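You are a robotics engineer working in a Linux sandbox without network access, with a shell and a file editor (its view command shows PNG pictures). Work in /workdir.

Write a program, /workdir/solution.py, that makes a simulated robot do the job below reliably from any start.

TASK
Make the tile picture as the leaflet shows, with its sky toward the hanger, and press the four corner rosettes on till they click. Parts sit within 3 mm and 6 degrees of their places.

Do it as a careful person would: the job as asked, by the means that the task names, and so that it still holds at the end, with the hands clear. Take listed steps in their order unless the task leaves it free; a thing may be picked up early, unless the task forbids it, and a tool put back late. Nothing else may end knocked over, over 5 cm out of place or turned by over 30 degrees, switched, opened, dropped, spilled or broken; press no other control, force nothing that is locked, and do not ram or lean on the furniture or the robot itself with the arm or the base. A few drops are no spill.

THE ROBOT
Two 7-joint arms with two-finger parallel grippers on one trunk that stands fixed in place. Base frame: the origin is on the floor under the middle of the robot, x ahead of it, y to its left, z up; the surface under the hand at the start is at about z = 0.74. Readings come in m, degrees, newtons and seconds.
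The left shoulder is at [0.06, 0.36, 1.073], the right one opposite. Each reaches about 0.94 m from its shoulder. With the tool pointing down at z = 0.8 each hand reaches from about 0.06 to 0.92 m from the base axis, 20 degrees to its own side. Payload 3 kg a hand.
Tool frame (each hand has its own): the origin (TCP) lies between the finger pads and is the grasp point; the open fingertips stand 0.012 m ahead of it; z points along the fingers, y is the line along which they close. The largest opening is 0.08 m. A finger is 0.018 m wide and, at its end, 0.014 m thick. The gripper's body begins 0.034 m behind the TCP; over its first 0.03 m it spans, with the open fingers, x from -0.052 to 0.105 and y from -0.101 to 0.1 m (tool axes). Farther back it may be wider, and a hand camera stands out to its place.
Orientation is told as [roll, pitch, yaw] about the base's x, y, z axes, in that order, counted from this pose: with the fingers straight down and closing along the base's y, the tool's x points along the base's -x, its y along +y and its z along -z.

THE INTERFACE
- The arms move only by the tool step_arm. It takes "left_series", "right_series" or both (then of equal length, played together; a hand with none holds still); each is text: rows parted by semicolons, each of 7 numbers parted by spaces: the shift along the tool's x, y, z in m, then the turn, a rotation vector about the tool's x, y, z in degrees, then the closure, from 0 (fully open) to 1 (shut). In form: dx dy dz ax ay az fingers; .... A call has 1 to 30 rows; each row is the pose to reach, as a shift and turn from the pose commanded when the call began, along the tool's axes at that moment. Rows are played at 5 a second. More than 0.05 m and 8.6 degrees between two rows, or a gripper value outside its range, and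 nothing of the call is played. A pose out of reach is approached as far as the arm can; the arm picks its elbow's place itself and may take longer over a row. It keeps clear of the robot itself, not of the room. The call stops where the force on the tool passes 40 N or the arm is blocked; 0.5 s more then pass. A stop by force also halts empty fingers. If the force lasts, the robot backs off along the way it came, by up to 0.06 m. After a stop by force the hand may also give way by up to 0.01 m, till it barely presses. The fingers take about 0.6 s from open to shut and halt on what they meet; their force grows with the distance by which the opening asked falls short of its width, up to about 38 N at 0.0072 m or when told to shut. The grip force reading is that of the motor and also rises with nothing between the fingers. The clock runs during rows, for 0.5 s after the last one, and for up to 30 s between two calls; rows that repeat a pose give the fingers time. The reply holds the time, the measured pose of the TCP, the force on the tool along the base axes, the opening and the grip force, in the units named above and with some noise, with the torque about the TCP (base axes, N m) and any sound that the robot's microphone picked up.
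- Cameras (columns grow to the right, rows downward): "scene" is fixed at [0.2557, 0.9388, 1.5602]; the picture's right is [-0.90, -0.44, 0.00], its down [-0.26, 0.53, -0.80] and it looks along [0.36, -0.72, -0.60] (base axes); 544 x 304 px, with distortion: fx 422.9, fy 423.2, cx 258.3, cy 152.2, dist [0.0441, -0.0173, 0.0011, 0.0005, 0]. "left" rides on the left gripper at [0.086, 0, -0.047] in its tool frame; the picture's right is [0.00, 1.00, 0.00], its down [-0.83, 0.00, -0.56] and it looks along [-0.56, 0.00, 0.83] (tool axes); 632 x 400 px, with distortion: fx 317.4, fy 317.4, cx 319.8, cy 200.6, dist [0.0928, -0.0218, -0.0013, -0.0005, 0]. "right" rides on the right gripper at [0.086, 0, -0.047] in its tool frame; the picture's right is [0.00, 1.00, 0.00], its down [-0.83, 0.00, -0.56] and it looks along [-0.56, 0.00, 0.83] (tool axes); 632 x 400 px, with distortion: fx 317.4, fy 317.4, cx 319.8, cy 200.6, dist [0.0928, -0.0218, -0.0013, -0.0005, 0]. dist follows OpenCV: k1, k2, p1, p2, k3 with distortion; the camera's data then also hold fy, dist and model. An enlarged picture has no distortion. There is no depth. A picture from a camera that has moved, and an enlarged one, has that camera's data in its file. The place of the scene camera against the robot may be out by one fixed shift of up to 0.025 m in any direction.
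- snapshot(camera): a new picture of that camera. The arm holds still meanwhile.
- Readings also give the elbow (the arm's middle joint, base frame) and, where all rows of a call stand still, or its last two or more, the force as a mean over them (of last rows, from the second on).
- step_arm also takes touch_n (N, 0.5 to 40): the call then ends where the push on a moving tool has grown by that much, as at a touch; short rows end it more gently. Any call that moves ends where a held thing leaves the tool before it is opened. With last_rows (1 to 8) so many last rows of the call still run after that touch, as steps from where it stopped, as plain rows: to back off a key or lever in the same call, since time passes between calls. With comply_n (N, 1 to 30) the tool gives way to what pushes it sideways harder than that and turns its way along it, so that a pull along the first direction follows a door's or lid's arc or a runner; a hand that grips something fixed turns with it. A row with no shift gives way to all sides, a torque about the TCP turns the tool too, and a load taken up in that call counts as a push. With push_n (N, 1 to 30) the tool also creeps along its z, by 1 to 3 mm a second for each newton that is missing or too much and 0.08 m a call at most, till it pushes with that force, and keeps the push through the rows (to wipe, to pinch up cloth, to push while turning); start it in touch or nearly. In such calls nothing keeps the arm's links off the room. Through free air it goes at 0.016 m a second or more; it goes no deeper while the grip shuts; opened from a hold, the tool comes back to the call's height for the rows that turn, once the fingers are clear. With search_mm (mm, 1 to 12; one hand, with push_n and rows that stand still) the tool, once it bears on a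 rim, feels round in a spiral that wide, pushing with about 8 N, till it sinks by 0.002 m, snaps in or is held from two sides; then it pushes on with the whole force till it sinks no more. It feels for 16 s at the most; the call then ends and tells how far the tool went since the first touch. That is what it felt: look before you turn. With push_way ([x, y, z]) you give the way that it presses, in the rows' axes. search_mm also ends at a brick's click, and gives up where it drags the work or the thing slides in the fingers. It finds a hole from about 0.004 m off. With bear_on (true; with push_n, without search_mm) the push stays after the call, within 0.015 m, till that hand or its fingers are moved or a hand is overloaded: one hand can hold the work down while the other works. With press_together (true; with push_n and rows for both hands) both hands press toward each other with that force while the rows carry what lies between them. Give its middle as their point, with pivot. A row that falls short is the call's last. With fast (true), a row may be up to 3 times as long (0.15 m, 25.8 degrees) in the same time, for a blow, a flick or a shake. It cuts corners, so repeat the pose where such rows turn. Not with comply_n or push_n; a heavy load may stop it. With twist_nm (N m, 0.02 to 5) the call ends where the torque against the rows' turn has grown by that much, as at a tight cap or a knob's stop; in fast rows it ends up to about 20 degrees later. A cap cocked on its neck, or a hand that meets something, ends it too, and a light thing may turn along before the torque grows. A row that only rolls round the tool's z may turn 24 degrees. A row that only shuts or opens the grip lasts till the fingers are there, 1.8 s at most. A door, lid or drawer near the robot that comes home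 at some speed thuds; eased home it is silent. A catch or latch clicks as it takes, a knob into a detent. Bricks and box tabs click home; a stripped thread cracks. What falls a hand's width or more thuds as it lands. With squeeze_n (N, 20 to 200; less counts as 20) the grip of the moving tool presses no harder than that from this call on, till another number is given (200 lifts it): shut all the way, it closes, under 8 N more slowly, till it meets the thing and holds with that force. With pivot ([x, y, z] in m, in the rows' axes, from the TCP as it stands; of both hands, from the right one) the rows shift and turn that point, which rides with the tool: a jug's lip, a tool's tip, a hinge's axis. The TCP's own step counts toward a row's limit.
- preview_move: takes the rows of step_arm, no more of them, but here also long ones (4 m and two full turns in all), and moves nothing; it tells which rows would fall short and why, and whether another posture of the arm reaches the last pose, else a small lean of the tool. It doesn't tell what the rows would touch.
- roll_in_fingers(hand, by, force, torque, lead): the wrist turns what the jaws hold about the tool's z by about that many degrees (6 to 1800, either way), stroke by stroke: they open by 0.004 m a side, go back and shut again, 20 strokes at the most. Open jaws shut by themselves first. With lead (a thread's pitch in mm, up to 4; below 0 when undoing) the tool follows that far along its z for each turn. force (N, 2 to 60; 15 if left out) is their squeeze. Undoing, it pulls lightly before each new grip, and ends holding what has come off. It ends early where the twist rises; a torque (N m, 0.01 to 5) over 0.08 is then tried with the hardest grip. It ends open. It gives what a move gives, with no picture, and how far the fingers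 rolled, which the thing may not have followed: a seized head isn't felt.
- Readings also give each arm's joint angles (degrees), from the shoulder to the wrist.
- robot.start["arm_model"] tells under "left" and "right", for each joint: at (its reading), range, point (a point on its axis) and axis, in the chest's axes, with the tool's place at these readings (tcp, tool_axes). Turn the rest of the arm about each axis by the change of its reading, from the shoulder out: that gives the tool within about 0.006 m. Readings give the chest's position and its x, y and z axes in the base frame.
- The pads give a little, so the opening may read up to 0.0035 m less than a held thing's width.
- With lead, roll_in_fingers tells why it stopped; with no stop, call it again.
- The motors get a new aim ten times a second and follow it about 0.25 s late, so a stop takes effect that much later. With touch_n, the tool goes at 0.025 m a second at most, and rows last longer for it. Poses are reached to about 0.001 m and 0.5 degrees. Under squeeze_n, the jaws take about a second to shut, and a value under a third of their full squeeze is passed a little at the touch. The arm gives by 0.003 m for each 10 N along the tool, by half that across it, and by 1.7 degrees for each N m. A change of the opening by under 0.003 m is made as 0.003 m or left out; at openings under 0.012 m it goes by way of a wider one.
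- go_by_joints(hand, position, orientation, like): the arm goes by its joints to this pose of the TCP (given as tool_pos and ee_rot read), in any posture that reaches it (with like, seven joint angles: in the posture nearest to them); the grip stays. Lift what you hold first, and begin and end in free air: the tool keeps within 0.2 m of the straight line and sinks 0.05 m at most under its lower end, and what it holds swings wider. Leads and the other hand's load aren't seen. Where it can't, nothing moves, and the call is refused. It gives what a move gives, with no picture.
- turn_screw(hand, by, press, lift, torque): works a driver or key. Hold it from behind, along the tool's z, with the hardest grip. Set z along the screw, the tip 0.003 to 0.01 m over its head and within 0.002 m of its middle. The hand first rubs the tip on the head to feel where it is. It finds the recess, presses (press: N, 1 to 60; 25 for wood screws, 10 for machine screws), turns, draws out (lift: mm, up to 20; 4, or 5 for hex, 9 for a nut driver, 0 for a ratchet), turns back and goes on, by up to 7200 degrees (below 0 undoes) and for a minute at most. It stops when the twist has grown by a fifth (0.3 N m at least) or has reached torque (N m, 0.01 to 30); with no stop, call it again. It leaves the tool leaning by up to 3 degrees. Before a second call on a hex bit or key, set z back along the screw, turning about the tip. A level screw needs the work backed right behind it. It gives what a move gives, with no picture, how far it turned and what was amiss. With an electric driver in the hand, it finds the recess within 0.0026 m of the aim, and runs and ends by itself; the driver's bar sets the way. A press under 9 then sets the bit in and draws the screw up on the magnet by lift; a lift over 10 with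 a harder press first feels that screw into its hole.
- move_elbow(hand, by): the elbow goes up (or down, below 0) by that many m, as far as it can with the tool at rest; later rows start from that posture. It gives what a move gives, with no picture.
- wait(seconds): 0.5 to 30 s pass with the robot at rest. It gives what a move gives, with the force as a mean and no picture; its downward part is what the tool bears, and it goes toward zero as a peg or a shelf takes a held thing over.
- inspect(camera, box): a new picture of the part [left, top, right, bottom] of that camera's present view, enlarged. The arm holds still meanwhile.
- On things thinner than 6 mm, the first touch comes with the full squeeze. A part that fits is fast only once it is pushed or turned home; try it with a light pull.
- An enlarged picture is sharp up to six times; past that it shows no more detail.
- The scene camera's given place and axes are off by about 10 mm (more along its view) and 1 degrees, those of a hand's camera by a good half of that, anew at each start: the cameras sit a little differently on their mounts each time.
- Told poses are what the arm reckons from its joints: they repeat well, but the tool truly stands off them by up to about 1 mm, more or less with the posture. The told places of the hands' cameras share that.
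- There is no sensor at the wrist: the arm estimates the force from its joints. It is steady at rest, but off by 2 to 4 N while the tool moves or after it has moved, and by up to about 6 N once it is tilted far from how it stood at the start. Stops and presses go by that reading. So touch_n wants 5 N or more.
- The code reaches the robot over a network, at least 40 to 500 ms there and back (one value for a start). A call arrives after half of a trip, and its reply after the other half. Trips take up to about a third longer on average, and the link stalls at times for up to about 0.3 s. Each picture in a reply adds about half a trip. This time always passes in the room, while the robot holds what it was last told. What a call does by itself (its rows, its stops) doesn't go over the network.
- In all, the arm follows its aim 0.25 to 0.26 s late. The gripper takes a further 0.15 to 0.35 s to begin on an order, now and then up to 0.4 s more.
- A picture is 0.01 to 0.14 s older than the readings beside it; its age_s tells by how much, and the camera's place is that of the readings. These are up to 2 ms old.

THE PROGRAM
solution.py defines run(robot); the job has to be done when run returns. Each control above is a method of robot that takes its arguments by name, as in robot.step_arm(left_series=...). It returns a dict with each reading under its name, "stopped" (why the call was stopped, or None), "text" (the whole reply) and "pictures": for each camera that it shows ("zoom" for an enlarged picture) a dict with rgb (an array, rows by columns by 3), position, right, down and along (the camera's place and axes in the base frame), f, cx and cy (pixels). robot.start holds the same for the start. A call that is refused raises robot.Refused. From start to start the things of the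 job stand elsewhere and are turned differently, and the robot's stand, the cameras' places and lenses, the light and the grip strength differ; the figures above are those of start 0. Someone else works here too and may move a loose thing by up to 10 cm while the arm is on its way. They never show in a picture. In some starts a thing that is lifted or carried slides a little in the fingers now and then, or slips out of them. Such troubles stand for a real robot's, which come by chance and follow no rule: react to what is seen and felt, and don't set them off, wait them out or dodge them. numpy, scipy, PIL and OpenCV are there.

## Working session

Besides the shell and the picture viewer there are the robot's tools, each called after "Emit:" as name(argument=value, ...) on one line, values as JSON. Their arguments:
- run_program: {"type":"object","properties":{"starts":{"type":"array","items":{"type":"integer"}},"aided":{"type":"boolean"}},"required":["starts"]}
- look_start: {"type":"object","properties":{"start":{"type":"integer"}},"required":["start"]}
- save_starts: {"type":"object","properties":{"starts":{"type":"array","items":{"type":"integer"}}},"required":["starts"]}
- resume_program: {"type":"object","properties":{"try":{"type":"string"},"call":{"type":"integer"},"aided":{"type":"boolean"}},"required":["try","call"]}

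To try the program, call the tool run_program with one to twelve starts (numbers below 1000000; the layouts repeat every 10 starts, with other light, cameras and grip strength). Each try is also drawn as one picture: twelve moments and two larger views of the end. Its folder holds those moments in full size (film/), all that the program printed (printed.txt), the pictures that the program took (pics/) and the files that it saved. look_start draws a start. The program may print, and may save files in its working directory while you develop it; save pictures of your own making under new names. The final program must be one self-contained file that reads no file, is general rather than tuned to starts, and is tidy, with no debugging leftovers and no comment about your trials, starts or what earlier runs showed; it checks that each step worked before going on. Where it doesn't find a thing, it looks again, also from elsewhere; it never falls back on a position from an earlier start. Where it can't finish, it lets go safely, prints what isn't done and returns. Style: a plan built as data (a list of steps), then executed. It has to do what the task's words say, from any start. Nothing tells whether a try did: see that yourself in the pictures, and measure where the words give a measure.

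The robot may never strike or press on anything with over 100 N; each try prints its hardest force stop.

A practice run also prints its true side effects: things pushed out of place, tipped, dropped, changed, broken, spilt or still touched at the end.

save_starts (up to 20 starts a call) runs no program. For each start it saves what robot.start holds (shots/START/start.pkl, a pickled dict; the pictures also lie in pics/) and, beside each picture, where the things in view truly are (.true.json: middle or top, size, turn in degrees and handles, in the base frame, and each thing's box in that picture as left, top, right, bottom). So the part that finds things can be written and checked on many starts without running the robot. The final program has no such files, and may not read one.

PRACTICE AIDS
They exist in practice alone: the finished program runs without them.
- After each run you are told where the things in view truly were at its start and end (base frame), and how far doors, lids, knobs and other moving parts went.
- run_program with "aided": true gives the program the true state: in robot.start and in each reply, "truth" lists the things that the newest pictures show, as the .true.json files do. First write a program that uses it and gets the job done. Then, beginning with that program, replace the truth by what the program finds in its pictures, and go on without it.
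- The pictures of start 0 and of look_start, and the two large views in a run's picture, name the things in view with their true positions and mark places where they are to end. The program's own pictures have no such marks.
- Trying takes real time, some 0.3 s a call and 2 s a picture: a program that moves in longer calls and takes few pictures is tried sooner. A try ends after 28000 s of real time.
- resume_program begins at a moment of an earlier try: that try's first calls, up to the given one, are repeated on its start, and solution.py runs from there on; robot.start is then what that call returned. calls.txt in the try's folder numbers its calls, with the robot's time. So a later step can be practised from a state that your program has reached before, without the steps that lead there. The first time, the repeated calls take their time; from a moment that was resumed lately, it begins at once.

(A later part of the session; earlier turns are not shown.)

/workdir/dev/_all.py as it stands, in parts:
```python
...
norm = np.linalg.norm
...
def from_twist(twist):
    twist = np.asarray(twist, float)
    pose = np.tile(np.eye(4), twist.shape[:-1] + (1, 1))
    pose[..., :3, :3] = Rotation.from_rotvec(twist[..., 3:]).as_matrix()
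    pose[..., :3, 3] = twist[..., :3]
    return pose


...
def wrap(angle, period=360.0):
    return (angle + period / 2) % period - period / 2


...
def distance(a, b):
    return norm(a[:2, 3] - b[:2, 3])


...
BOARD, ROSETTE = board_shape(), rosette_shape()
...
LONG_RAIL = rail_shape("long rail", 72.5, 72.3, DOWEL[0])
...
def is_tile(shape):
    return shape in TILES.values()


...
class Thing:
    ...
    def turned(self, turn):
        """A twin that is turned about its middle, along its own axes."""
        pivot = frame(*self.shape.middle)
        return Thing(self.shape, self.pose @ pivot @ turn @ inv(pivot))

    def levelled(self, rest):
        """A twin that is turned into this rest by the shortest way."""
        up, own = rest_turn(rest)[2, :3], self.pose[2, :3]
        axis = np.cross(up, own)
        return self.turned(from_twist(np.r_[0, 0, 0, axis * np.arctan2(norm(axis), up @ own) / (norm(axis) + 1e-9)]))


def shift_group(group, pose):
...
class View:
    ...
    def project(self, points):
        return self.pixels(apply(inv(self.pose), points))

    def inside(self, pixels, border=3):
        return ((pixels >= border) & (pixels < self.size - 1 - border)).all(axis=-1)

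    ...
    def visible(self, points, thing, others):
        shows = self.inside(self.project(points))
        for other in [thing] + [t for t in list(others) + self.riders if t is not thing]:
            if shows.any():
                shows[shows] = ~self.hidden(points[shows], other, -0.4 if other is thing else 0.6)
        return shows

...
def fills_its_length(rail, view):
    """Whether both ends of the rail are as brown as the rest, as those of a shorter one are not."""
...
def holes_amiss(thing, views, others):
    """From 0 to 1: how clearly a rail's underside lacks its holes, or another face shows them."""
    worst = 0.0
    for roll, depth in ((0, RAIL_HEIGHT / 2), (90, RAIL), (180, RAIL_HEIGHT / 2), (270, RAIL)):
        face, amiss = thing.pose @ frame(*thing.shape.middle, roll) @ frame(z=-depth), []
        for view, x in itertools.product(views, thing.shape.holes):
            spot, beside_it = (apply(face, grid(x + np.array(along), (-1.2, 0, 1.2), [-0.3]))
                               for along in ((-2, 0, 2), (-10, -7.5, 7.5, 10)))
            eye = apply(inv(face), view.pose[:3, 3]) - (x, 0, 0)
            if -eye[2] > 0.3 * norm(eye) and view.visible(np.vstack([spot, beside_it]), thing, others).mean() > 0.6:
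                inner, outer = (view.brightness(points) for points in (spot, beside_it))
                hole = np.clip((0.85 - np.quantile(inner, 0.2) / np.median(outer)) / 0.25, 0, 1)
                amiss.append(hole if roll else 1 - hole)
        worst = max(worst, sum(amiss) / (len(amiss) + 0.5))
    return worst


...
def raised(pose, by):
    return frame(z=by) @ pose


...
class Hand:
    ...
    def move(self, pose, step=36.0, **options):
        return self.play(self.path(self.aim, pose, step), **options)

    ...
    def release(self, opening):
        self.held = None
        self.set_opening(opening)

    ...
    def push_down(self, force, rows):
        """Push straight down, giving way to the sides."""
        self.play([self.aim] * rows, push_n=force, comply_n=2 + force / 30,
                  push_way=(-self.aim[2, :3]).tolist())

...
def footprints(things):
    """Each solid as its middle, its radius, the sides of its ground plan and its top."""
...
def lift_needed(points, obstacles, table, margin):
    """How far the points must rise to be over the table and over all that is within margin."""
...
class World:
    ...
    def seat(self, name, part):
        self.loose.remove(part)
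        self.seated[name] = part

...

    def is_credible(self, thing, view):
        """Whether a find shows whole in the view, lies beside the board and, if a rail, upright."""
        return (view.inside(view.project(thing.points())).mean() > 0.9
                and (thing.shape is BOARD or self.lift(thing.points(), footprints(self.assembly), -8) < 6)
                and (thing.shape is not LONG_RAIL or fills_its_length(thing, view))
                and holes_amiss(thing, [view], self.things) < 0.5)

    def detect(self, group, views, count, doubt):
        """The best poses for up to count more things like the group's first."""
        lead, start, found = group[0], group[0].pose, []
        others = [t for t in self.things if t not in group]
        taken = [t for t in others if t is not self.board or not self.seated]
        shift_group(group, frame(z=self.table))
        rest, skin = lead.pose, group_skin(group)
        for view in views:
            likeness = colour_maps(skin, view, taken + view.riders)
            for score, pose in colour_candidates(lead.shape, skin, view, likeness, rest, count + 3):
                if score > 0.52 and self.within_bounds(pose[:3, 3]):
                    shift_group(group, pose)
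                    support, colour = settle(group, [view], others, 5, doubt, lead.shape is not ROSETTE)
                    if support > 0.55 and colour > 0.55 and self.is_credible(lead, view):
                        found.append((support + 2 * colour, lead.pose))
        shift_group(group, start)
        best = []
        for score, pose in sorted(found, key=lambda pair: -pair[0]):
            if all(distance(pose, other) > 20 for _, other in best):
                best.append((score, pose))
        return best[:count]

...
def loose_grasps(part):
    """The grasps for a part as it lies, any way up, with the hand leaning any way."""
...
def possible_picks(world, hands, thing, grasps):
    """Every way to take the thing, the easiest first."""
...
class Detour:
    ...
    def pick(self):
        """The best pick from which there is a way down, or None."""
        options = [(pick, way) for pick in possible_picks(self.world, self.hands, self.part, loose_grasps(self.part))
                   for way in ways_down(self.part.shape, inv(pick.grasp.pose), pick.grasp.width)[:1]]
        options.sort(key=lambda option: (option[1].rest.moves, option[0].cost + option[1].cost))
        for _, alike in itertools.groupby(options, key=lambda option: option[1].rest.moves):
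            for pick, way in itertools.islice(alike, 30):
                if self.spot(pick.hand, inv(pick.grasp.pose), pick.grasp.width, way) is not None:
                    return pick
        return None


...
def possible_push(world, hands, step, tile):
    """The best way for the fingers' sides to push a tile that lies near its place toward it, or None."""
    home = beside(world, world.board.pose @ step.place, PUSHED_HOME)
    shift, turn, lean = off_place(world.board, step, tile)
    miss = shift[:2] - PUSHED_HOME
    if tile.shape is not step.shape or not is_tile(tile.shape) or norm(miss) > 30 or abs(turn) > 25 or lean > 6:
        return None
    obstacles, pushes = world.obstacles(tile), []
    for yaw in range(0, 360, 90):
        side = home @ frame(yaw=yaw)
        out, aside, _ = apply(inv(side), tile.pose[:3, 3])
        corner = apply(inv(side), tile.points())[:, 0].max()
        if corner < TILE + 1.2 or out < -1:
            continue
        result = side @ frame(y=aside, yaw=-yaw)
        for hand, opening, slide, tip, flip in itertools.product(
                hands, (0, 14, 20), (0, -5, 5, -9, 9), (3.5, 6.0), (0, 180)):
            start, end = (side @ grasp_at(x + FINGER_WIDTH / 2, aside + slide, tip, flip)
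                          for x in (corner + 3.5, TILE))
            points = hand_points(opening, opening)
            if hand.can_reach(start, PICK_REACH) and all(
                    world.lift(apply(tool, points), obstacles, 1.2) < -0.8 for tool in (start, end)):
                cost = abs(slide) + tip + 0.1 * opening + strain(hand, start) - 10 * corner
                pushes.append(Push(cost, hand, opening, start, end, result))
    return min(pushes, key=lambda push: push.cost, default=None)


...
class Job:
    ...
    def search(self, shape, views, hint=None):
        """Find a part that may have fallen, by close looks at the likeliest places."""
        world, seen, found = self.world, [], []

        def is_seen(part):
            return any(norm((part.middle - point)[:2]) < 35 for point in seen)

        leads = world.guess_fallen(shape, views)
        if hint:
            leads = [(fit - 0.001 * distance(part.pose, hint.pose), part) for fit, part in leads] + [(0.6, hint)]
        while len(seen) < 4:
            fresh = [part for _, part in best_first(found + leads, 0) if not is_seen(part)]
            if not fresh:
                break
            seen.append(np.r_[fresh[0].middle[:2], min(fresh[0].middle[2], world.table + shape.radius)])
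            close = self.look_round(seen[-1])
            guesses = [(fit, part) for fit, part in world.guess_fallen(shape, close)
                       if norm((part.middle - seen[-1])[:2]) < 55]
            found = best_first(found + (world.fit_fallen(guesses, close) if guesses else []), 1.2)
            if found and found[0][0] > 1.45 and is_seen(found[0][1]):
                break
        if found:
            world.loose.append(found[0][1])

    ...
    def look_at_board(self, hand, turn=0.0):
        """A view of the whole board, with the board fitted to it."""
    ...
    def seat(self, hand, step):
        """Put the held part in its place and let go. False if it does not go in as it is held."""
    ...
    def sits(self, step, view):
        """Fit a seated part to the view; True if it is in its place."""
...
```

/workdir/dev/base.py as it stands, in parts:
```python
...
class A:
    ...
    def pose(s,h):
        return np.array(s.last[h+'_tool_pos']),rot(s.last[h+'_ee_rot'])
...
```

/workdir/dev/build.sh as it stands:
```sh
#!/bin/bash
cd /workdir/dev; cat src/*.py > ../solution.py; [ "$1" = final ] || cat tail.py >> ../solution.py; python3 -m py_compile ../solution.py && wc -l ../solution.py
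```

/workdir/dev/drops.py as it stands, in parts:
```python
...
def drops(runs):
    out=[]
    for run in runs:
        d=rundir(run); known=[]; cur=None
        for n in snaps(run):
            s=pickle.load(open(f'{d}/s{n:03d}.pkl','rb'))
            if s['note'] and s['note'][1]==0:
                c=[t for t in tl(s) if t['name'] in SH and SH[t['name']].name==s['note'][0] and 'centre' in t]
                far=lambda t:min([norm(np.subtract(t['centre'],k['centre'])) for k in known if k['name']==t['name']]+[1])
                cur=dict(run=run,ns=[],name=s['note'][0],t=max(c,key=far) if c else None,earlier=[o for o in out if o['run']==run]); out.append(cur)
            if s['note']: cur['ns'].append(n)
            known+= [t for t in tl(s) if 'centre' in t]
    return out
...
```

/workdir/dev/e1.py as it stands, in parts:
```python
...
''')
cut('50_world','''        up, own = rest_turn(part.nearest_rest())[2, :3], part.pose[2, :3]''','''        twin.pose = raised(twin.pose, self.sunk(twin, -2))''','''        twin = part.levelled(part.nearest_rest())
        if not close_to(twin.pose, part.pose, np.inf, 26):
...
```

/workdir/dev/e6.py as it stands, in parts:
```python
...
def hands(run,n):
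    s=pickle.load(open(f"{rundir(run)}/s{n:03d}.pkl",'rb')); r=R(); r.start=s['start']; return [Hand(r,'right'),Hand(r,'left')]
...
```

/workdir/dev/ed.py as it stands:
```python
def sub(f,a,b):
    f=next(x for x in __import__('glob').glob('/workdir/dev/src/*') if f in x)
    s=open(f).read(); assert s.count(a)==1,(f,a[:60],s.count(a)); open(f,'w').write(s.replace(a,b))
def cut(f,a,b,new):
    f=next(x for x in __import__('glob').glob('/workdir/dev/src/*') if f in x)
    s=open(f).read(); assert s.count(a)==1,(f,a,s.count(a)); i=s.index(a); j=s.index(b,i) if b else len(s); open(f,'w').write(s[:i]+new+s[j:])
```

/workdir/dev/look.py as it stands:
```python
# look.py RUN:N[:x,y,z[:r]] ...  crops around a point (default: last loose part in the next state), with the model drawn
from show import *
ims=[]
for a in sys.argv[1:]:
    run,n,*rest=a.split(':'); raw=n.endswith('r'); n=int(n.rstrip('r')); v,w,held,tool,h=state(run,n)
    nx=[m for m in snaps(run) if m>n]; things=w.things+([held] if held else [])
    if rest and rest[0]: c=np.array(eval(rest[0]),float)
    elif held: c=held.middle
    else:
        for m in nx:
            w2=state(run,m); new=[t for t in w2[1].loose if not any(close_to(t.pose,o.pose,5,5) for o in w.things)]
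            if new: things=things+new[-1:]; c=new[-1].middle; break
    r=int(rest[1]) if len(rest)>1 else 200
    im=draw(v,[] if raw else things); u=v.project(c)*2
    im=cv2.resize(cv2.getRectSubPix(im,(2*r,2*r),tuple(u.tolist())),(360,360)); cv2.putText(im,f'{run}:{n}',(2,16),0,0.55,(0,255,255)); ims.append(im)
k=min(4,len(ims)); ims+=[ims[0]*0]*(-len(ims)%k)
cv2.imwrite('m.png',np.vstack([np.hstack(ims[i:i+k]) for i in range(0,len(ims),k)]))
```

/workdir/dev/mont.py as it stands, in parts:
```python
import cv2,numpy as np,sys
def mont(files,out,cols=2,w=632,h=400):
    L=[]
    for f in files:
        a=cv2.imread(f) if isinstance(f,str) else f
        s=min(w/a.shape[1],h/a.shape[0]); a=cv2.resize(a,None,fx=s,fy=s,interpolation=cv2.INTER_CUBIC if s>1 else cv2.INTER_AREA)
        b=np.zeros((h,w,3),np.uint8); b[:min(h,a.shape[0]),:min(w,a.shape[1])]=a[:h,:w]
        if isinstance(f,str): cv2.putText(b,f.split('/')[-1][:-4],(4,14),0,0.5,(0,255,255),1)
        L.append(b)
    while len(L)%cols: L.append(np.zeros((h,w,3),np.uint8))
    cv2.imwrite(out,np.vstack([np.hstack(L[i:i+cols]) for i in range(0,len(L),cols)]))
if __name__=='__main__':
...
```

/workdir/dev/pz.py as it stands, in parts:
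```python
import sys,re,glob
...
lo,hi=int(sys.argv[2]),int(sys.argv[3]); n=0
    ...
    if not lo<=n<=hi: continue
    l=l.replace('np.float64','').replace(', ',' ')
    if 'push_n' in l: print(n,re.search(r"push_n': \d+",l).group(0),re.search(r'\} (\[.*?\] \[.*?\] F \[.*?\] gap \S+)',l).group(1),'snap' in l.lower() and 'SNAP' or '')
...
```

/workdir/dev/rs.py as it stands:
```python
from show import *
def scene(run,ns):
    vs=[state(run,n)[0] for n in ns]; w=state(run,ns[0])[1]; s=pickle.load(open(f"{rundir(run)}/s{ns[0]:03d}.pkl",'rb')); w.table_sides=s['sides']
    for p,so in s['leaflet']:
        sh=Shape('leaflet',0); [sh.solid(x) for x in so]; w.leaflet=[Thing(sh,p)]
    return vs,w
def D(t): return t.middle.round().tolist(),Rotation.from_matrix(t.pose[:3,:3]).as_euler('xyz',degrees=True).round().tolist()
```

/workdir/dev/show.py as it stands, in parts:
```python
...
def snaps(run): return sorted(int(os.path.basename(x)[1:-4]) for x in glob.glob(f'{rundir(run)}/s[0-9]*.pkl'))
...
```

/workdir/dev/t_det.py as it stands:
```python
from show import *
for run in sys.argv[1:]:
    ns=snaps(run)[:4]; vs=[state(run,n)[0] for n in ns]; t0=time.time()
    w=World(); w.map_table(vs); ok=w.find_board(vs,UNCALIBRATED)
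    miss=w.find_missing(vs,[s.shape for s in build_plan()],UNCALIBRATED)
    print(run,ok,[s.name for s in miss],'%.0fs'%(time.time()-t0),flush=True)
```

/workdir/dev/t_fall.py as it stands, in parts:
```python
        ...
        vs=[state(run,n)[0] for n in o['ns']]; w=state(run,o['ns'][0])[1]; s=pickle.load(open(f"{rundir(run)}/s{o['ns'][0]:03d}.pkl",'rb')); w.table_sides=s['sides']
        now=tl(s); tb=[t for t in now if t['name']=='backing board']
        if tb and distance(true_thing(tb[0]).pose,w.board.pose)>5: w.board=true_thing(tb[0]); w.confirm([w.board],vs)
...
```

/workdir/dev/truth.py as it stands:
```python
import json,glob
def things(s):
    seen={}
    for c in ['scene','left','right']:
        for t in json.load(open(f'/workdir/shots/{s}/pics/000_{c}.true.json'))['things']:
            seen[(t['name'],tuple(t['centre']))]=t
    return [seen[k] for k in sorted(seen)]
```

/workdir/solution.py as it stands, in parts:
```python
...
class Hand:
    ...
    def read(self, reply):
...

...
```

```bash
cd /workdir/dev; export OMP_NUM_THREADS=1 OPENBLAS_NUM_THREADS=1; (timeout 560 python3 t_det.py 20_30 20_31 20_32 20_33 20_34 20_35 20_36 20_37 20_38 20_39 > o0.txt & timeout 560 python3 mock.py "range(10)" "dict(jitter=1,moves=2)" q > o1.txt 2>&1; wait); cat o0.txt; tail -14 o1.txt | cut -c1-200
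```

```text
20_30 True [] 43s
20_31 True ['hut tile'] 43s
20_32 True ['long rail', 'short rail', 'short rail'] 45s
20_33 True [] 42s
20_34 True ['boat tile', 'hut tile'] 37s
20_35 True ['sun tile', 'palm tile', 'cloud tile', 'boat tile', 'trunk tile', 'hut tile', 'long rail', 'long rail', 'short rail', 'short rail'] 34s
20_36 True [] 36s
20_37 True ['cloud tile'] 36s
20_38 True ['sun tile'] 37s
20_39 True ['palm tile', 'boat tile', 'trunk tile', 'hut tile', 'rosette', 'rosette'] 49s
0 OK 14s board 30mm 18 
1 OK 21s board 42mm 20 
2 OK 26s board 92mm 20 
3 OK 30s board 40mm 21 
4 OK 23s board 20mm 22 
5 OK 16s board 64mm 19 
6 OK 22s board 106mm 20 
7 OK 33s board 118mm 24 
8 OK 19s board 20mm 19 
9 OK 35s board 41mm 20 
```

```bash
cd /workdir/dev; export OMP_NUM_THREADS=1 OPENBLAS_NUM_THREADS=1; cat > e7.py <<'E'
from ed import *
cut('50_world','    def is_credible(','    def detect(','''    def is_credible(self, thing, view):
        """Whether a find shows whole in the view, lies beside the board and, if a rail, upright."""
        points = thing.points()
        return (view.inside(view.project(points)).mean() > 0.9
                and (thing.shape is BOARD or lift_needed(points, footprints(self.assembly), -np.inf, -8) < 0)
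                and (thing.shape is not LONG_RAIL or fills_its_length(thing, view))
                and holes_amiss(thing, [view], self.things) < 0.5)

''')
E
python3 e7.py; ./build.sh; (timeout 560 python3 t_det.py 20_30 20_31 20_32 20_34 20_35 20_37 20_38 20_39 > o0.txt & sleep 5; SRC=src_v5 timeout 550 python3 t_det.py 20_30 20_31 20_32 20_34 20_35 20_37 20_38 20_39 > o1.txt; wait); cat o0.txt; echo; cat o1.txt
```

```text
2323 ../solution.py
20_30 True [] 34s
20_31 True ['hut tile'] 42s
20_32 True [] 51s
20_34 True [] 37s
20_35 True [] 37s
20_37 True [] 34s
20_38 True ['sun tile'] 38s
20_39 True [] 48s

20_30 True [] 36s
20_31 True ['hut tile'] 41s
20_32 True [] 52s
20_34 True [] 39s
20_35 True [] 38s
20_37 True [] 36s
20_38 True ['sun tile'] 37s
20_39 True [] 50s
```

```bash
cd /workdir/dev; ./build.sh final; awk 'length>110{print FILENAME":"FNR": "length}' src/*.py; python3 -m pyflakes ../solution.py 2>&1 | head; python3 - <<'E'
import ast,re,collections
s=open('/workdir/solution.py').read(); t=ast.parse(s)
names=set()
for n in ast.walk(t):
    if isinstance(n,(ast.FunctionDef,ast.ClassDef)): names.add(n.name)
for n in t.body:
    if isinstance(n,ast.Assign):
        for x in ast.walk(n.targets[0]):
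            if isinstance(x,ast.Name): names.add(x.id)
print('used once:',[n for n in names if len(re.findall(r'\b'+n+r'\b',s))<2])
E
grep -n "#" ../solution.py | grep -v "# ----" | cut -c1-150
```

```text
2209 ../solution.py
src/20_kit.py:278: 117
src/30_vision.py:345: 116
src/60_plan.py:307: 117
src/60_plan.py:330: 112
src/70_job.py:148: 113
python3.13: No module named pyflakes
used once: ['run']
98:BEVEL = 0.1    # the rounded edges of a box show this far inside it
114:# A way to lie on the table. moves: how often the part must be taken to get it upright from there.
115:# catch: let go this many degrees off, it still settles so.
130:        self.edges = np.zeros((0, 6))   # point, direction
131:        self.skin = np.zeros((0, 7))    # point, normal, colour index
210:TILE, TILE_HEIGHT = 24.0, 10.0            # half side, thickness
212:RAIL, RAIL_HEIGHT, LIP = 10.0, 18.1, 3.1  # half width, height, overhang of the gold lip
214:DOWEL = (43.9, 29.35)                     # from the middle of a long and of a short side
417:        maps["gold"] = np.maximum(maps["gold"], 0.8 * maps["olive"])    # where it mirrors the table
757:PAD_GIVE = 0.7                           # the opening reads this much under a held width
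758:WRIST_BACK, WRIST_ASIDE = 207.0, 88.0    # from the TCP to the middle of the wrist
759:FULL_REACH, PICK_REACH, WORK_REACH = 717.0, 714.0, 700.0   # from the shoulder to the wrist
815:        self.clicks = 0         # how many it has heard
817:        self.aim = self.pose    # the pose that the arm was last told
821:        self.held = self.hold = self.width = None   # the thing, its pose in the tool, the grip's width
947:LYING = spread(5, 5, 0.7, 0.3, 0.3, 8)      # doubt about a thing that lies flat on the table
1041:        self.lost = []      # parts whose pose only hints at where to look
1042:        self.failed = []    # the poses of part and tool at each grasp that failed
1043:        self.stood = set()  # the shapes of which a part has been stood on end
1183:                continue    # a piece of a long rail would pass for a short one
1257:# place: in the board's frame. The part goes down at the offset enter, clear of its neighbours. At
1258:# the height slide_at it moves to the offset end, which pushes it against them, and goes on down.
1259:# play: the least and the most that it may then be off its place. clicks: it is a push fit.
1261:PICTURE = (("sun", "palm", "cloud"), ("boat", "trunk", "hut"))    # the leaflet's rows, hanger up
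1302:# pose: of the tool in the thing's frame.
1304:# Two faces of a part: the point between them and the way across. rises: how far over that point
1305:# the pads may hold, the best first.
1307:PAD = FINGERTIP - 5     # from the TCP to where the pads hold
1464:# A way to set a part down: the rest that it comes to, and its pose over the origin when it is let go.
1573:PUSHED_HOME = np.array([1.0, -0.8])     # off a tile's place: the middle of its play in the recess
1681:CLEARANCE = 12.0     # over everything under the hand's way
1682:OVERVIEWS = ((700, 150), (680, 420))    # x, and y toward the hand's own side
1686:AIMS = [0.65 * k ** 0.5 * np.array([np.cos(2.4 * k), np.sin(2.4 * k)]) for k in range(9)]  # a spiral
```

```bash
cd /workdir/dev; cat > e7.py <<'E'
from ed import *
sub('20_kit','''        axis = np.cross(up, own)
        return self.turned(from_twist(np.r_[0, 0, 0, axis * np.arctan2(norm(axis), up @ own) / (norm(axis) + 1e-9)]))
''','''        axis = np.cross(up, own)
        angle = np.arctan2(norm(axis), up @ own)
        return self.turned(from_twist(np.r_[0, 0, 0, axis * angle / (norm(axis) + 1e-9)]))
''')
sub('30_vision','''            if -eye[2] > 0.3 * norm(eye) and view.visible(np.vstack([spot, beside_it]), thing, others).mean() > 0.6:
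''','''            if (-eye[2] > 0.3 * norm(eye)
                    and view.visible(np.vstack([spot, beside_it]), thing, others).mean() > 0.6):
''')
sub('60_plan','''        options = [(pick, way) for pick in possible_picks(self.world, self.hands, self.part, loose_grasps(self.part))
''','''        picks = possible_picks(self.world, self.hands, self.part, loose_grasps(self.part))
        options = [(pick, way) for pick in picks
''')
sub('60_plan','''    if tile.shape is not step.shape or not is_tile(tile.shape) or norm(miss) > 30 or abs(turn) > 25 or lean > 6:
''','''    if not (tile.shape is step.shape and is_tile(tile.shape)
            and norm(miss) < 30 and abs(turn) < 25 and lean < 6):
''')
sub('70_job','''            leads = [(fit - 0.001 * distance(part.pose, hint.pose), part) for fit, part in leads] + [(0.6, hint)]
''','''            leads = [(fit - 0.001 * distance(part.pose, hint.pose), part) for fit, part in leads]
            leads.append((0.6, hint))
''')
E
python3 e7.py; ./build.sh; python3 - <<'E'
import glob,re,numpy as np
v=[]
for f in sorted(glob.glob('/workdir/runs/01[3-9]_start*/log.txt')+glob.glob('/workdir/runs/020_start*/log.txt')):
    last={}
    for l in open(f):
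        m=re.match(r"< sits \('(.*rosette)', (\w+), ([\d.]+), \[(.*?)\], (\S+),",l)
        if m: last[m.group(1)]=(float(m.group(5)),m.group(2))
    for k,(a,ok) in last.items():
        v.append(a)
        if abs(a)>2.5 or ok=='False': print(f[-20:-8],k,a,ok)
v=np.array(v); print(len(v),v.std(),np.sort(abs(v))[-12:])
E
```

```text
2328 ../solution.py
/016_start22 bottom left rosette -2.8 True
/016_start25 bottom right rosette -2.9 True
/020_start33 top left rosette 4.1 True
83 1.118520111812201 [1.5 1.7 1.7 1.9 2.  2.1 2.2 2.3 2.5 2.8 2.9 4.1]
```

```bash
cd /workdir/dev; for r in 020_start33:'top left rosette' 016_start25:'bottom right rosette' 016_start22:'bottom left rosette'; do d=${r%%:*}; n=${r#*:}; echo == $d; awk -v n="======== $n" 'index($0,n){on=1} on{print} on&&/< sits/&&/rosette/{exit}' ../runs/$d/log.txt | grep -v snapshot | tail -17 | sed "s/np.float64//g; s/, / /g; s/ J \[[^]]*\]//; s/'comply_n[^}]*}/}/; s/\['stops.*//" | cut -c1-150; done
```

```text
== 020_start33
< take_stock (True 739.72 [('right' [1.69 -3.41 2.72 -0.26 -0.09 0.39]) ('left' [3.6 7.39 6.62 0.2 0.12 0.44])] 'missing' [] [('board' [735.7 -185.1 7
   #374 1011.7 r 7  [723.2 -189.6 895.8] [0.0 12.1 -159.1] F [-0.3 -0.2 0.7] gap 79.9 
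< confirm board True [0.84 0.67] [735.5 -184.9 739.8 0.1 0.0 -76.9]
< sits ('sun tile' True 0.98 [0.08 -0.07 -0.0] -0.7 0.0) 0.1s
< sits ('palm tile' True 0.93 [0.07 -0.18 0.0] -0.0 0.0) 0.1s
< sits ('cloud tile' True 0.98 [0.89 -0.11 0.0] 0.1 0.0) 0.1s
< sits ('boat tile' True 0.91 [0.13 0.11 0.0] -0.0 0.0) 0.1s
< sits ('trunk tile' True 0.99 [0.13 0.11 -0.0] -0.1 0.0) 0.0s
< sits ('hut tile' True 0.98 [-0.13 -0.22 -0.0] -0.1 0.0) 0.0s
< sits ('top rail' True 0.6 [0.4 0.88 0.0] -0.3 0.0) 0.1s
< sits ('bottom rail' True 0.73 [-0.29 1.07 0.0] -0.0 0.0) 0.1s
< sits ('left rail' True 0.76 [0.02 -0.92 0.0] 0.1 0.0) 0.1s
< sits ('right rail' True 0.75 [-0.56 0.84 0.0] -0.4 0.0) 0.0s
> advance ======== top left rosette
   #376 1015.1 r 4  [724.4 -189.8 895.8] [0.0 12.1 -159.1] F [-0.7 -0.2 1.3] gap 79.9 
< confirm board True [0.86 0.67] [735.4 -184.9 739.9 0.2 -0.1 -76.8]
< sits ('top left rosette' True 0.89 [-0.22 0.44 0.0] 4.1 0.0) 0.1s
== 016_start25
> seat left
   #417 977.7 l 20  [631.3 -9.9 811.6] [0.4 -0.2 -165.3] F [1.0 1.3 0.3] gap 27.4 
   #418 979.9 l 8  [599.7 -27.7 808.6] [0.3 0.0 170.9] F [-0.3 0.3 0.6] gap 27.4 
  TRUTH {'name': 'corner rosette' 'centre': [0.599 -0.027 0.793] 'yaw': -10.0 'tilt': 0 'foot_top_z': [0.777 0.809]}
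< measure_hold ([-1.5 0.16 1.26 -0.02 -0.0 0.79] 0.79) 0.1s
< confirm board True [0.77 0.0] [672.6 -100.2 740.5 0.1 0.1 170.9]
   #420 981.9 l 3  [600.1 -26.1 808.3] [0.3 0.0 171.8] F [-0.1 -0.8 0.9] gap 27.4 
   #421 983.9 l 7 {'touch_n': 9} [599.5 -25.9 798.0] [0.3 0.0 171.8] F [-0.5 0.0 1.4] gap 27.4 
   #422 985.5 l 5  [601.2 -29.0 797.6] [0.2 -0.3 171.8] F [-5.1 3.2 1.8] gap 27.4 
   #423 987.9 l 9 {'push_n': 8 } [600.8 -29.2 786.7] [-0.6 -0.1 172.0] F [-3.8 2.4 5.6] gap 27.4 
   #424 991.3 l 14 {'push_n': 30.0 } [600.9 -28.5 782.7] [0.6 -0.2 171.7] F [-3.2 0.7 29.1] gap 27.4 ['heard: snap']
   #425 993.8 l 3  [601.2 -28.1 782.9] [0.6 -0.2 171.7] F [1.5 0.3 0.5] gap 33.4 
   #426 995.2 l 4  [597.0 -26.2 796.0] [0.1 -1.0 171.7] F [0.3 1.5 0.3] gap 33.4 
   #427 997.9 l 10  [661.3 -98.6 895.6] [-0.2 11.8 171.8] F [1.3 -0.5 0.1] gap 33.4 
  TRUTH {'name': 'corner rosette' 'centre': [0.601 -0.028 0.769] 'yaw': -15.0 'tilt': 0 'foot_top_z': [0.753 0.784]}
< confirm board True [0.86 0.67] [672.3 -100.3 739.9 0.2 -0.1 170.6]
< sits ('bottom right rosette' True 0.95 [-0.43 -0.7 0.0] -2.9 0.0) 0.0s
== 016_start22
   #298 630.2 r 3  [673.0 -140.2 807.1] [0.2 -0.7 132.3] F [1.0 1.7 -0.5] gap 27.7 
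   #299 631.6 r 4  [672.3 -139.0 811.6] [0.1 -0.2 131.8] F [0.9 1.5 -0.4] gap 27.7 
< measure_hold ([-0.4 0.48 -0.44 -0.07 -0.03 -0.37] 0.8) 0.1s
< confirm board True [0.74 0.0] [747.6 -207.8 739.6 0.0 0.1 -77.7]
   #301 633.5 r 3  [670.3 -135.6 805.6] [0.1 -0.2 131.8] F [1.1 1.2 -0.5] gap 27.7 
   #302 635.5 r 7 {'touch_n': 9} [670.2 -136.1 796.8] [0.1 -0.2 131.8] F [0.6 1.5 -0.4] gap 27.7 
   #303 637.1 r 5  [674.0 -138.1 796.8] [0.2 -0.3 131.9] F [-2.2 1.6 -0.1] gap 27.7 
   #304 639.5 r 9 {'push_n': 8 } [673.6 -139.0 785.3] [-0.7 -0.5 132.2] F [-2.0 -0.7 7.3] gap 27.7 
   #305 642.9 r 14 {'push_n': 30.0 } [673.0 -138.5 783.6] [-1.2 -0.1 132.1] F [-1.1 -0.8 30.0] gap 27.7 ['heard: snap']
   #306 645.5 r 3  [672.8 -138.7 783.6] [-1.0 0.0 132.1] F [0.1 1.3 1.2] gap 33.5 
   #307 647.0 r 4  [668.7 -140.6 797.4] [-0.7 -0.6 132.6] F [1.3 1.6 0.9] gap 33.5 
   #308 649.7 r 10  [740.0 -199.0 896.2] [0.0 11.7 132.3] F [-0.7 1.0 0.2] gap 33.5 
  TRUTH {'name': 'hut tile' 'centre': [0.735 -0.259 0.756] 'yaw': -78.0 'tilt': 0 'foot_top_z': [0.751 0.761]}
  TRUTH {'name': 'long frame rail' 'centre': [0.692 -0.22 0.762] 'yaw': 103.0 'tilt': 0 'foot_top_z': [0.753 0.771]}
  TRUTH {'name': 'corner rosette' 'centre': [0.672 -0.139 0.769] 'yaw': 102.0 'tilt': 0 'foot_top_z': [0.753 0.784]}
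< confirm board True [0.81 0.62] [747.3 -208.3 739.6 0.3 0.1 -77.4]
< sits ('bottom left rosette' True 0.91 [0.07 1.62 -0.0] -2.8 0.0) 0.1s
```

```bash
cd /workdir/dev; export OMP_NUM_THREADS=1; awk '/======== top left rosette/{on=1} on{print}' ../runs/020_start33/log.txt | grep -v "snapshot\|sits ('[a-z]* \(tile\|rail\)" | sed "s/np.float64//g; s/, / /g; s/ J \[[^]]*\]//; s/'comply_n[^}]*}/}/; s/\['stops.*//" | grep -n "press_again" -A8 | cut -c1-150 | head -14;  python3 - <<'E'
from rs import *
out=[]
for d in sorted(glob.glob('/workdir/runs/01[3-6]_start*')+glob.glob('/workdir/runs/020_start*')):
    run=d.split('/')[-1].replace('start',''); got={}
    for n in snaps(run):
        s=pickle.load(open(f'{d}/s{n:03d}.pkl','rb')); tr=s.get('truth') or []
        if isinstance(tr,dict): tr=tr.get('things',[])
        b=[t for t in tr if t['name']=='backing board']
        if not b: continue
        for k,(a,p) in s['seated'].items():
            if a=='rosette':
                for t in tr:
                    if t['name']=='corner rosette' and norm(np.array(t['centre'][:2])*1000-p[:2,3])<6: got[k]=wrap(t['yaw']-b[0]['yaw'],90)
    out+=list(got.values())
print(len(out),Counter(int(x) for x in out))
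E
```

```text
37:> press_again top left rosette
38-   #378 1021.5 r 20  [769.7 -97.7 816.4] [-0.3 0.9 68.3] F [0.6 -1.5 1.3] gap 0.0 
39-   #379 1022.7 r 3  [773.8 -90.3 810.5] [0.0 0.2 58.0] F [-0.2 -1.3 1.5] gap 0.0 
40-   #380 1027.3 r 20 {'touch_n': 34.0} [774.5 -90.5 797.1] [-0.3 0.0 58.0] F [-2.1 -2.4 9.9] gap 0.0 
41-   #381 1029.7 r 9 {'touch_n': 34.0} [774.3 -90.5 795.8] [-0.6 -0.3 58.3] F [-8.7 -5.1 27.5] gap 0.0 ['heard: snap']
42-   #382 1030.9 r 3  [771.9 -90.6 809.4] [0.1 0.0 58.4] F [1.0 -0.9 -0.5] gap 0.0 
43-   #383 1032.9 r 7  [742.2 -174.2 897.1] [0.3 11.9 58.6] F [0.0 -1.8 1.2] gap 0.0 
44-< confirm board True [0.81 0.71] [735.8 -185.0 739.8 -0.1 -0.3 -77.1]
45-< sits ('top left rosette' True 0.81 [0.55 -0.25 0.0] 4.1 0.0) 0.1s
35 Counter({0: 14, 1: 10, -1: 7, 2: 3, -5: 1})
```

```bash
cd /workdir/dev; for s in 37 31 33; do grep -A3 "push_n': 30" ../runs/020_start$s/log.txt | grep "^   #" | sed "s/np.float64//g; s/, / /g; s/ J \[[^]]*\]//; s/'comply_n[^}]*}/}/; s/\['stops.*//" | cut -c1-125 | head -12; done; grep "#381 " ../runs/020_start33/log.txt | cut -c100-400
```

```text
   #626 1426.4 r 14 {'push_n': 30.0 } [592.3 -171.7 783.1] [0.5 1.1 -169.9] F [-3.0 -1.9 30.7] gap 27.6 ['heard: snap']
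   #627 1429.0 r 3  [592.1 -171.9 783.3] [0.6 1.1 -169.9] F [0.2 0.5 0.0] gap 33.6 
   #628 1430.4 r 4  [590.5 -173.2 800.0] [0.3 0.4 -169.8] F [0.3 -0.3 0.3] gap 33.6 
   #629 1433.0 r 10  [681.1 -163.9 895.1] [0.1 11.8 -169.9] F [-1.0 -0.3 0.6] gap 33.6 
   #657 1499.6 r 14 {'push_n': 30.0 } [720.4 -62.9 783.3] [-0.4 -0.4 71.1] F [-1.4 -0.1 30.3] gap 27.6 ['heard: snap']
   #658 1502.0 r 3  [720.6 -63.0 783.5] [-0.3 -0.3 71.0] F [-0.6 0.4 1.1] gap 33.6 
   #659 1503.4 r 4  [716.2 -64.8 795.2] [0.2 0.2 71.0] F [-0.3 -1.0 0.5] gap 33.6 
   #660 1506.1 r 10  [700.7 -149.6 896.2] [-0.1 12.1 71.1] F [-0.3 1.7 -0.2] gap 33.6 
   #689 1574.5 r 14 {'push_n': 30.0 } [669.2 -260.0 783.1] [0.0 -0.1 -79.2] F [0.1 -2.7 29.2] gap 27.6 ['heard: snap']
   #690 1577.0 r 3  [668.7 -260.0 783.3] [0.0 0.1 -79.2] F [0.7 0.5 1.5] gap 33.6 
   #691 1578.4 r 4  [665.3 -259.9 796.6] [-1.2 -0.1 -79.2] F [1.6 -1.2 0.7] gap 33.6 
   #692 1581.0 r 10  [695.8 -175.7 896.2] [0.2 11.5 -79.1] F [-0.5 -0.6 0.0] gap 33.6 
   #401 1059.0 l 14 {'push_n': 30.0 } [705.4 4.7 783.1] [-0.2 -0.1 59.2] F [-3.5 2.6 29.5] gap 27.7 ['heard: snap']
   #402 1061.4 l 3  [705.3 4.7 783.3] [-0.2 0.0 59.2] F [-1.1 1.4 0.4] gap 33.5 
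   #403 1062.9 l 4  [700.7 6.7 793.5] [0.8 0.0 59.2] F [-0.5 0.3 0.2] gap 33.5 
   #404 1065.6 l 10  [703.0 -85.3 895.8] [0.1 11.9 59.1] F [-0.7 2.5 0.0] gap 33.5 
   #433 1138.2 r 14 {'push_n': 30.0 } [789.6 -137.4 783.6] [-0.7 0.2 -30.0] F [-0.3 -0.2 30.3] gap 27.7 ['heard: snap']
   #434 1140.8 r 3  [789.5 -137.5 783.7] [-0.6 0.3 -30.1] F [1.7 0.3 1.4] gap 33.5 
   #435 1142.3 r 4  [785.1 -138.2 795.2] [-1.3 0.7 -30.0] F [1.0 0.0 -2.2] gap 33.5 
   #436 1145.1 r 10  [707.7 -101.4 896.0] [-0.1 11.8 -30.4] F [2.4 -2.0 -2.5] gap 33.5 
   #451 1179.5 l 14 {'push_n': 30.0 } [602.1 -53.4 782.8] [1.0 1.3 -178.6] F [-1.7 0.0 29.8] gap 27.7 ['heard: snap']
   #452 1182.1 l 3  [601.9 -53.4 783.3] [0.7 1.3 -178.6] F [-1.1 -0.7 0.8] gap 33.5 
   #453 1183.6 l 4  [600.1 -49.8 796.1] [0.8 0.3 -178.6] F [0.4 2.3 0.1] gap 33.5 
   #454 1186.4 l 10  [681.0 -95.2 897.0] [0.0 12.0 -178.7] F [-0.9 1.4 -0.6] gap 33.5 
   #443 1211.8 r 14 {'push_n': 30.0 } [812.4 -252.6 783.9] [0.5 -1.0 -16.8] F [-1.5 -3.5 30.0] gap 27.4 ['heard: snap']
   #444 1214.3 r 3  [812.6 -252.5 784.0] [0.5 -1.0 -16.7] F [0.5 -1.6 0.3] gap 33.5 
   #445 1215.7 r 4  [807.9 -253.6 794.6] [0.4 -0.1 -16.7] F [0.2 -1.4 -0.2] gap 33.5 
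   #446 1218.3 r 10  [747.9 -187.3 896.2] [-0.1 11.9 -16.8] F [0.0 -0.4 0.5] gap 33.5 
   #461 1251.2 l 14 {'push_n': 30.0 } [658.8 -117.7 785.4] [1.3 1.9 -167.1] F [0.4 -0.7 29.6] gap 27.2 ['heard: snap']
   #462 1253.7 l 3  [658.9 -117.6 785.4] [1.2 1.9 -167.1] F [0.9 -0.4 -0.3] gap 33.1 
   #463 1255.0 l 4  [653.9 -114.7 795.9] [0.4 0.9 -167.1] F [-1.1 0.9 -2.1] gap 33.1 
   #464 1257.8 l 10  [689.7 -197.9 889.4] [0.1 26.8 -166.8] F [2.1 0.8 -0.6] gap 33.1 
   #491 1320.0 r 14 {'push_n': 30.0 } [696.0 -277.6 784.2] [0.6 -0.3 -77.8] F [-3.7 -2.3 29.7] gap 27.4 ['heard: snap']
   #492 1322.4 r 3  [696.5 -277.9 784.3] [0.6 -0.3 -77.8] F [-0.8 -1.0 1.1] gap 33.3 
   #493 1323.8 r 4  [691.3 -278.3 797.9] [-0.2 0.1 -77.8] F [0.6 -0.9 0.4] gap 33.3 
   #494 1326.5 r 10  [738.8 -196.4 895.2] [-0.1 11.7 -77.9] F [-0.3 -0.9 0.5] gap 33.3 
gap 0.0 J [1, 65, 31, 64, -34, 58, -23] ['heard: snap']
```

```bash
cd /workdir/dev; cat > ../solution.py <<'E'
def run(robot):
    h='right'
    def go(rows,**k):
        r=robot.step_arm(right_series=rows,**k)
        print(r['t'],r['stopped'],r[h+'_tool_pos'],r[h+'_ee_rot'],r[h+'_wrist_force'],r[h+'_wrist_torque'],r[h+'_finger_gap'],[l for l in r['text'].split('\n') if l.startswith('heard')])
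    def see():
        r=robot.snapshot(camera='right'); print([(t['name'],t['yaw'],t['centre']) for t in r['truth'] if t['name'] in('corner rosette','backing board') and t['centre'][1]<0])
    see()
    go('0 0 0 0 0 0 0.45;0 0 0 0 0 0 0.45;0 0 0 0 0 0 0.45'); see()
    go('0 0 0 0 0 0 1;0 0 0 0 0 0 1;0 0 0 0 0 0 1')
    go(';'.join(f'0 0 0 0 0 {a} 1' for a in (1,2,3,4,5))); see()
    go('0 0 0 0 0 0 0.45;0 0 0 0 0 0 0.45;0 0 0 0 0 0 0.45'); see()
    go('0 0 -0.005 0 0 0 0.45;0 0 -0.015 0 0 0 0.45;0 0 -0.025 0 0 0 0.45;0 0 -0.03 0 0 0 0.45'); see()
    go('0 0 0 0 0 0 0.45;0 0 0 0 0 0 0.45;0 0 0 0 0 0 0.45')
E
```

```text
(no output)
```

Emit:
resume_program(try="020_start37", call=626, aided=true)

```text
start 37: the program ran to its end; ended at 1438 s after 11 calls; force stops 0; side effects: none; picture: runs/023_start37/film.png
truly, at the start (base frame, m): backing board middle [0.798, -0.11, 0.751], turned 41.0 degrees; sun tile middle [0.614, -0.04, 0.745], turned -9.0 degrees; palm tile middle [0.651, 0.272, 0.745], turned 21.0 degrees; cloud tile middle [0.571, 0.273, 0.745], turned 165.0 degrees; boat tile middle [0.654, 0.106, 0.745], turned -81.0 degrees; trunk tile middle [0.724, 0.445, 0.745], turned -119.0 degrees; hut tile middle [0.803, 0.29, 0.745], turned -24.0 degrees; long frame rail middle [0.611, -0.211, 0.749], turned 75.0 degrees; long frame rail middle [0.634, -0.372, 0.749], turned 47.0 degrees; short frame rail middle [0.835, -0.282, 0.749], turned 168.0 degrees; short frame rail middle [0.863, -0.422, 0.749], turned -154.0 degrees; corner rosette middle [0.681, 0.352, 0.756], turned -64.0 degrees; corner rosette middle [0.782, 0.1, 0.756], turned 32.0 degrees; corner rosette middle [0.8, 0.205, 0.756], turned 151.0 degrees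; corner rosette middle [0.903, 0.21, 0.756], turned -136.0 degrees
truly, at the end (base frame, m): backing board middle [0.688, -0.155, 0.751], turned 40.0 degrees; sun tile middle [0.642, -0.176, 0.756], turned 40.0 degrees; palm tile middle [0.678, -0.144, 0.756], turned 40.0 degrees; cloud tile middle [0.715, -0.113, 0.756], turned 40.0 degrees; boat tile middle [0.673, -0.212, 0.756], turned 40.0 degrees; trunk tile middle [0.709, -0.181, 0.756], turned 40.0 degrees; hut tile middle [0.746, -0.151, 0.756], turned 40.0 degrees; long frame rail middle [0.732, -0.207, 0.762], turned -140.0 degrees; long frame rail middle [0.658, -0.119, 0.762], turned 40.0 degrees; short frame rail middle [0.633, -0.216, 0.762], turned 130.0 degrees; short frame rail middle [0.759, -0.11, 0.767], turned -52.0 degrees; corner rosette middle [0.593, -0.172, 0.769], turned 34.0 degrees; corner rosette middle [0.782, 0.1, 0.756], turned 32.0 degrees; corner rosette middle [0.8, 0.205, 0.756], turned 151.0 degrees; corner rosette middle [0.903, 0.21, 0.756], turned -136.0 degrees
[('backing board', 40.0, [0.688, -0.154, 0.751]), ('corner rosette', 39.0, [0.594, -0.171, 0.769])]
1429.0 None [0.5922, -0.1715, 0.7866] [-0.2, 0.8, -169.6] [-1.4, -0.9, -0.4] [0.11, -0.15, 0.06] 0.0444 []
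[('backing board', 40.0, [0.688, -0.154, 0.751]), ('corner rosette', 39.0, [0.593, -0.172, 0.769])]
1431.2 None [0.5922, -0.1715, 0.7866] [-0.2, 0.8, -169.6] [-1.3, -0.9, -0.4] [0.11, -0.14, 0.06] 0.0272 []
1432.8 None [0.5921, -0.1711, 0.7844] [-0.4, 0.7, -174.8] [0.2, -0.8, 23.2] [-0.06, -0.15, 0.12] 0.0276 []
[('backing board', 40.0, [0.688, -0.154, 0.751]), ('corner rosette', 34.0, [0.593, -0.172, 0.769])]
1435.3 None [0.592, -0.1714, 0.7844] [-0.3, 0.7, -174.8] [-1.1, 0.1, 0.3] [-0.07, -0.25, 0.08] 0.0436 []
[('backing board', 40.0, [0.688, -0.155, 0.751]), ('corner rosette', 34.0, [0.593, -0.172, 0.769])]
1436.9 None [0.5886, -0.1733, 0.8026] [-0.5, 0.2, -174.8] [0.7, -0.8, -0.7] [-0.1, -0.05, 0.07] 0.0436 []
[('backing board', 40.0, [0.688, -0.155, 0.751]), ('corner rosette', 34.0, [0.593, -0.172, 0.769])]
1438.2 None [0.5886, -0.1732, 0.8027] [-0.5, 0.2, -174.8] [0.6, -0.7, -0.6] [-0.1, -0.06, 0.07] 0.0436 []
```

```bash
cd /workdir/dev; export OMP_NUM_THREADS=1; python3 pz.py 20_37 548 563; python3 -c "
from show import *
print(snaps('20_37')[-22:])"; python3 look.py 20_37:613:759,-110,765:170 20_37:613r:759,-110,765:170 20_37:660r:759,-110,765:170 20_37:692r:759,-110,765:170 2>&1 | tail -1; ls ../runs/020_start37/film | tail -4
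```

```text
549 < take ('short rail' 'right' [25.4 -1.6 21.2 0.0 -0.0 180.0] 22.4 'tool' [841.3 -432.9 760.1 0.3 0.2 25.9])
552 < measure_hold (True [-0.88 0.06 0.66 0.01 0.01 -0.27] 0.8)
552 < confirm board True [0.8 0.41] [694.8 -161.4 738.0 -0.2 -0.1 40.1]
556 push_n': 8 [773.6 -128.7 774.5] [0.2 -0.2 129.9] F [0.5 0.5 0.5] gap 22.4 
560 < confirm board True [0.85 0.66] [695.3 -161.5 738.6 -0.2 -0.1 40.1]
560 < sits ('right rail' True 0.75 [-0.06 0.01 -0.0] 0.4 0.0)
[606, 609, 611, 613, 615, 621, 630, 634, 639, 647, 652, 661, 664, 669, 678, 684, 693, 696, 701, 709, 715, 724]
ValueError: 660 is not in list
08_999s.png
09_1230s.png
10_1441s.png
11_1653s.png
```

```bash
cd /workdir/dev; export OMP_NUM_THREADS=1; python3 look.py 20_37:613:759,-110,765:170 20_37:613r:759,-110,765:170 20_37:661r:759,-110,765:170 20_37:724r:759,-110,765:170
```

```text
(no output)
```

View /workdir/dev/m.png

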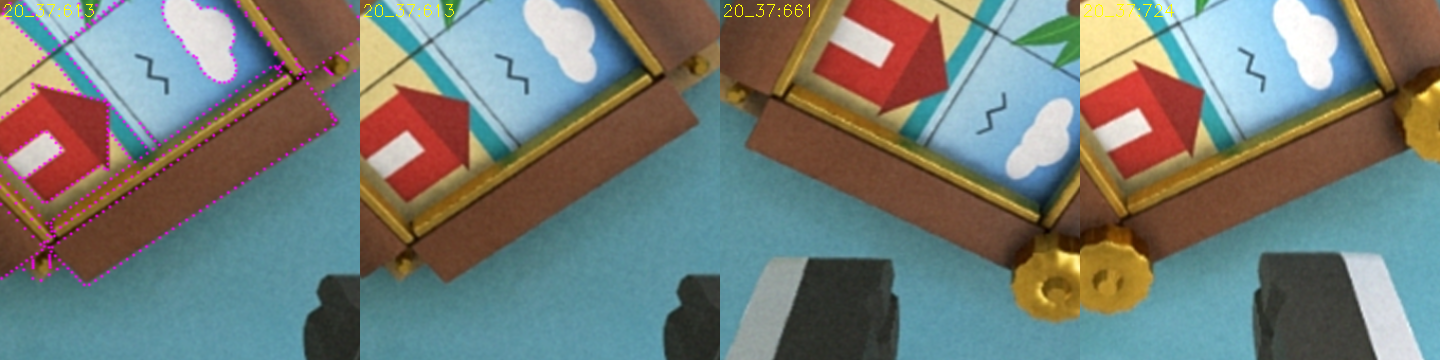

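```bash
cd /workdir/dev; cat mkresume.py
```

```text
# usage: mkresume.py RUN_START CALL [test.py]  -> solution.py that restores the job state saved at that snapshot call
from show import *
import base64
run,n=sys.argv[1],int(sys.argv[2]); d=rundir(run); start=int(d.split('start')[-1])
s=pickle.load(open(f'{d}/s{n:03d}.pkl','rb'))
st=pickle.load(open(f'../shots/{start%30}/start.pkl','rb'))
if 'sides' not in s:
    w=state(run,n)[1]; w.map_table([View(st['pictures'][h],camera_pose(st['pictures'][h])) for h in('left','right')])
    s['sides']=w.table_sides; s['leaflet']=[(t.pose,t.shape.solids) for t in w.leaflet]; s['clicked']=set()
st=dict(s.get('start') or st); st['pictures']={k:{a:b for a,b in p.items() if a!='rgb'} for k,p in st['pictures'].items()}
s['start']=st; s['n']=n
os.system('./build.sh')
open('../solution.py','a').write(f'''
import base64
_RES=_pk.loads(base64.b64decode({base64.b64encode(pickle.dumps(s))!r}))
def restore(robot):
    r=_R(robot); now=r.start; r.start=_RES['start']; j=Job(r,build_plan()); w=j.world; s=_RES; _S['n']=s['n']
    by={{x.name:x for x in [BOARD,ROSETTE,LONG_RAIL,SHORT_RAIL,*TILES.values()]}}
    w.table=s['table']; w.table_sides=s['sides']; w.board=Thing(BOARD,s['board'])
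    for p,so in s['leaflet']:
        sh=Shape('leaflet',0); [sh.solid(x) for x in so]; w.leaflet=[Thing(sh,p)]
    w.seated={{k:Thing(by[a],b) for k,(a,b) in s['seated'].items()}}; w.loose=[Thing(by[a],b) for a,b in s['loose']]; j.clicked=set(s['clicked'])
    for h in j.hands:
        q=s['hands'][h.side]; h.read(now); h.aim=h.pose; h.mount_error=q['err']; h.told_mount=q['mount']; h.closure=max(0,1-h.gap/80)
        if q['held']:
            h.hold,h.width,h.closure=q['hold'],q['width'],1.0; _S['hold0']=h.hold
            h.held=min([t for t in w.loose if t.shape.name==q['held']],key=lambda t:distance(t.pose,h.pose))
    j.calibrated=j.up_to_date=True
    return j
def test(j): j.execute()
def run(robot):
    try: test(restore(robot))
    except Exception: L(_tb.format_exc()); print(_tb.format_exc()[-600:])
'''+(open(sys.argv[3]).read() if len(sys.argv)>3 else ''))
```

```bash
cd /workdir/dev; export OMP_NUM_THREADS=1; cat > /tmp/t.py <<'E'
def test(j):
    h=j.hands[0]; part=h.held; step=[s for s in j.plan if s.name=='top left rosette'][0]
    h.push_down(5,4); h.release(42); part.pose=j.world.board.pose@step.place; j.world.seat(step.name,part); j.clicked.add(step.name)
    h.move(raised(h.aim,30),15)
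    for turn in (0,90,90,90):
        v=j.look_at_board(h,turn)
        for s in j.plan[6:11]: 
            p=j.world.seated[s.name]; a=p.pose; j.sits(s,v); p.pose=a
E
sed -i 's/st=pickle.load(open(f.*start.pkl.*$/st=None/' mkresume.py; python3 mkresume.py 20_37 621 /tmp/t.py
```

```text
2328 ../solution.py
```

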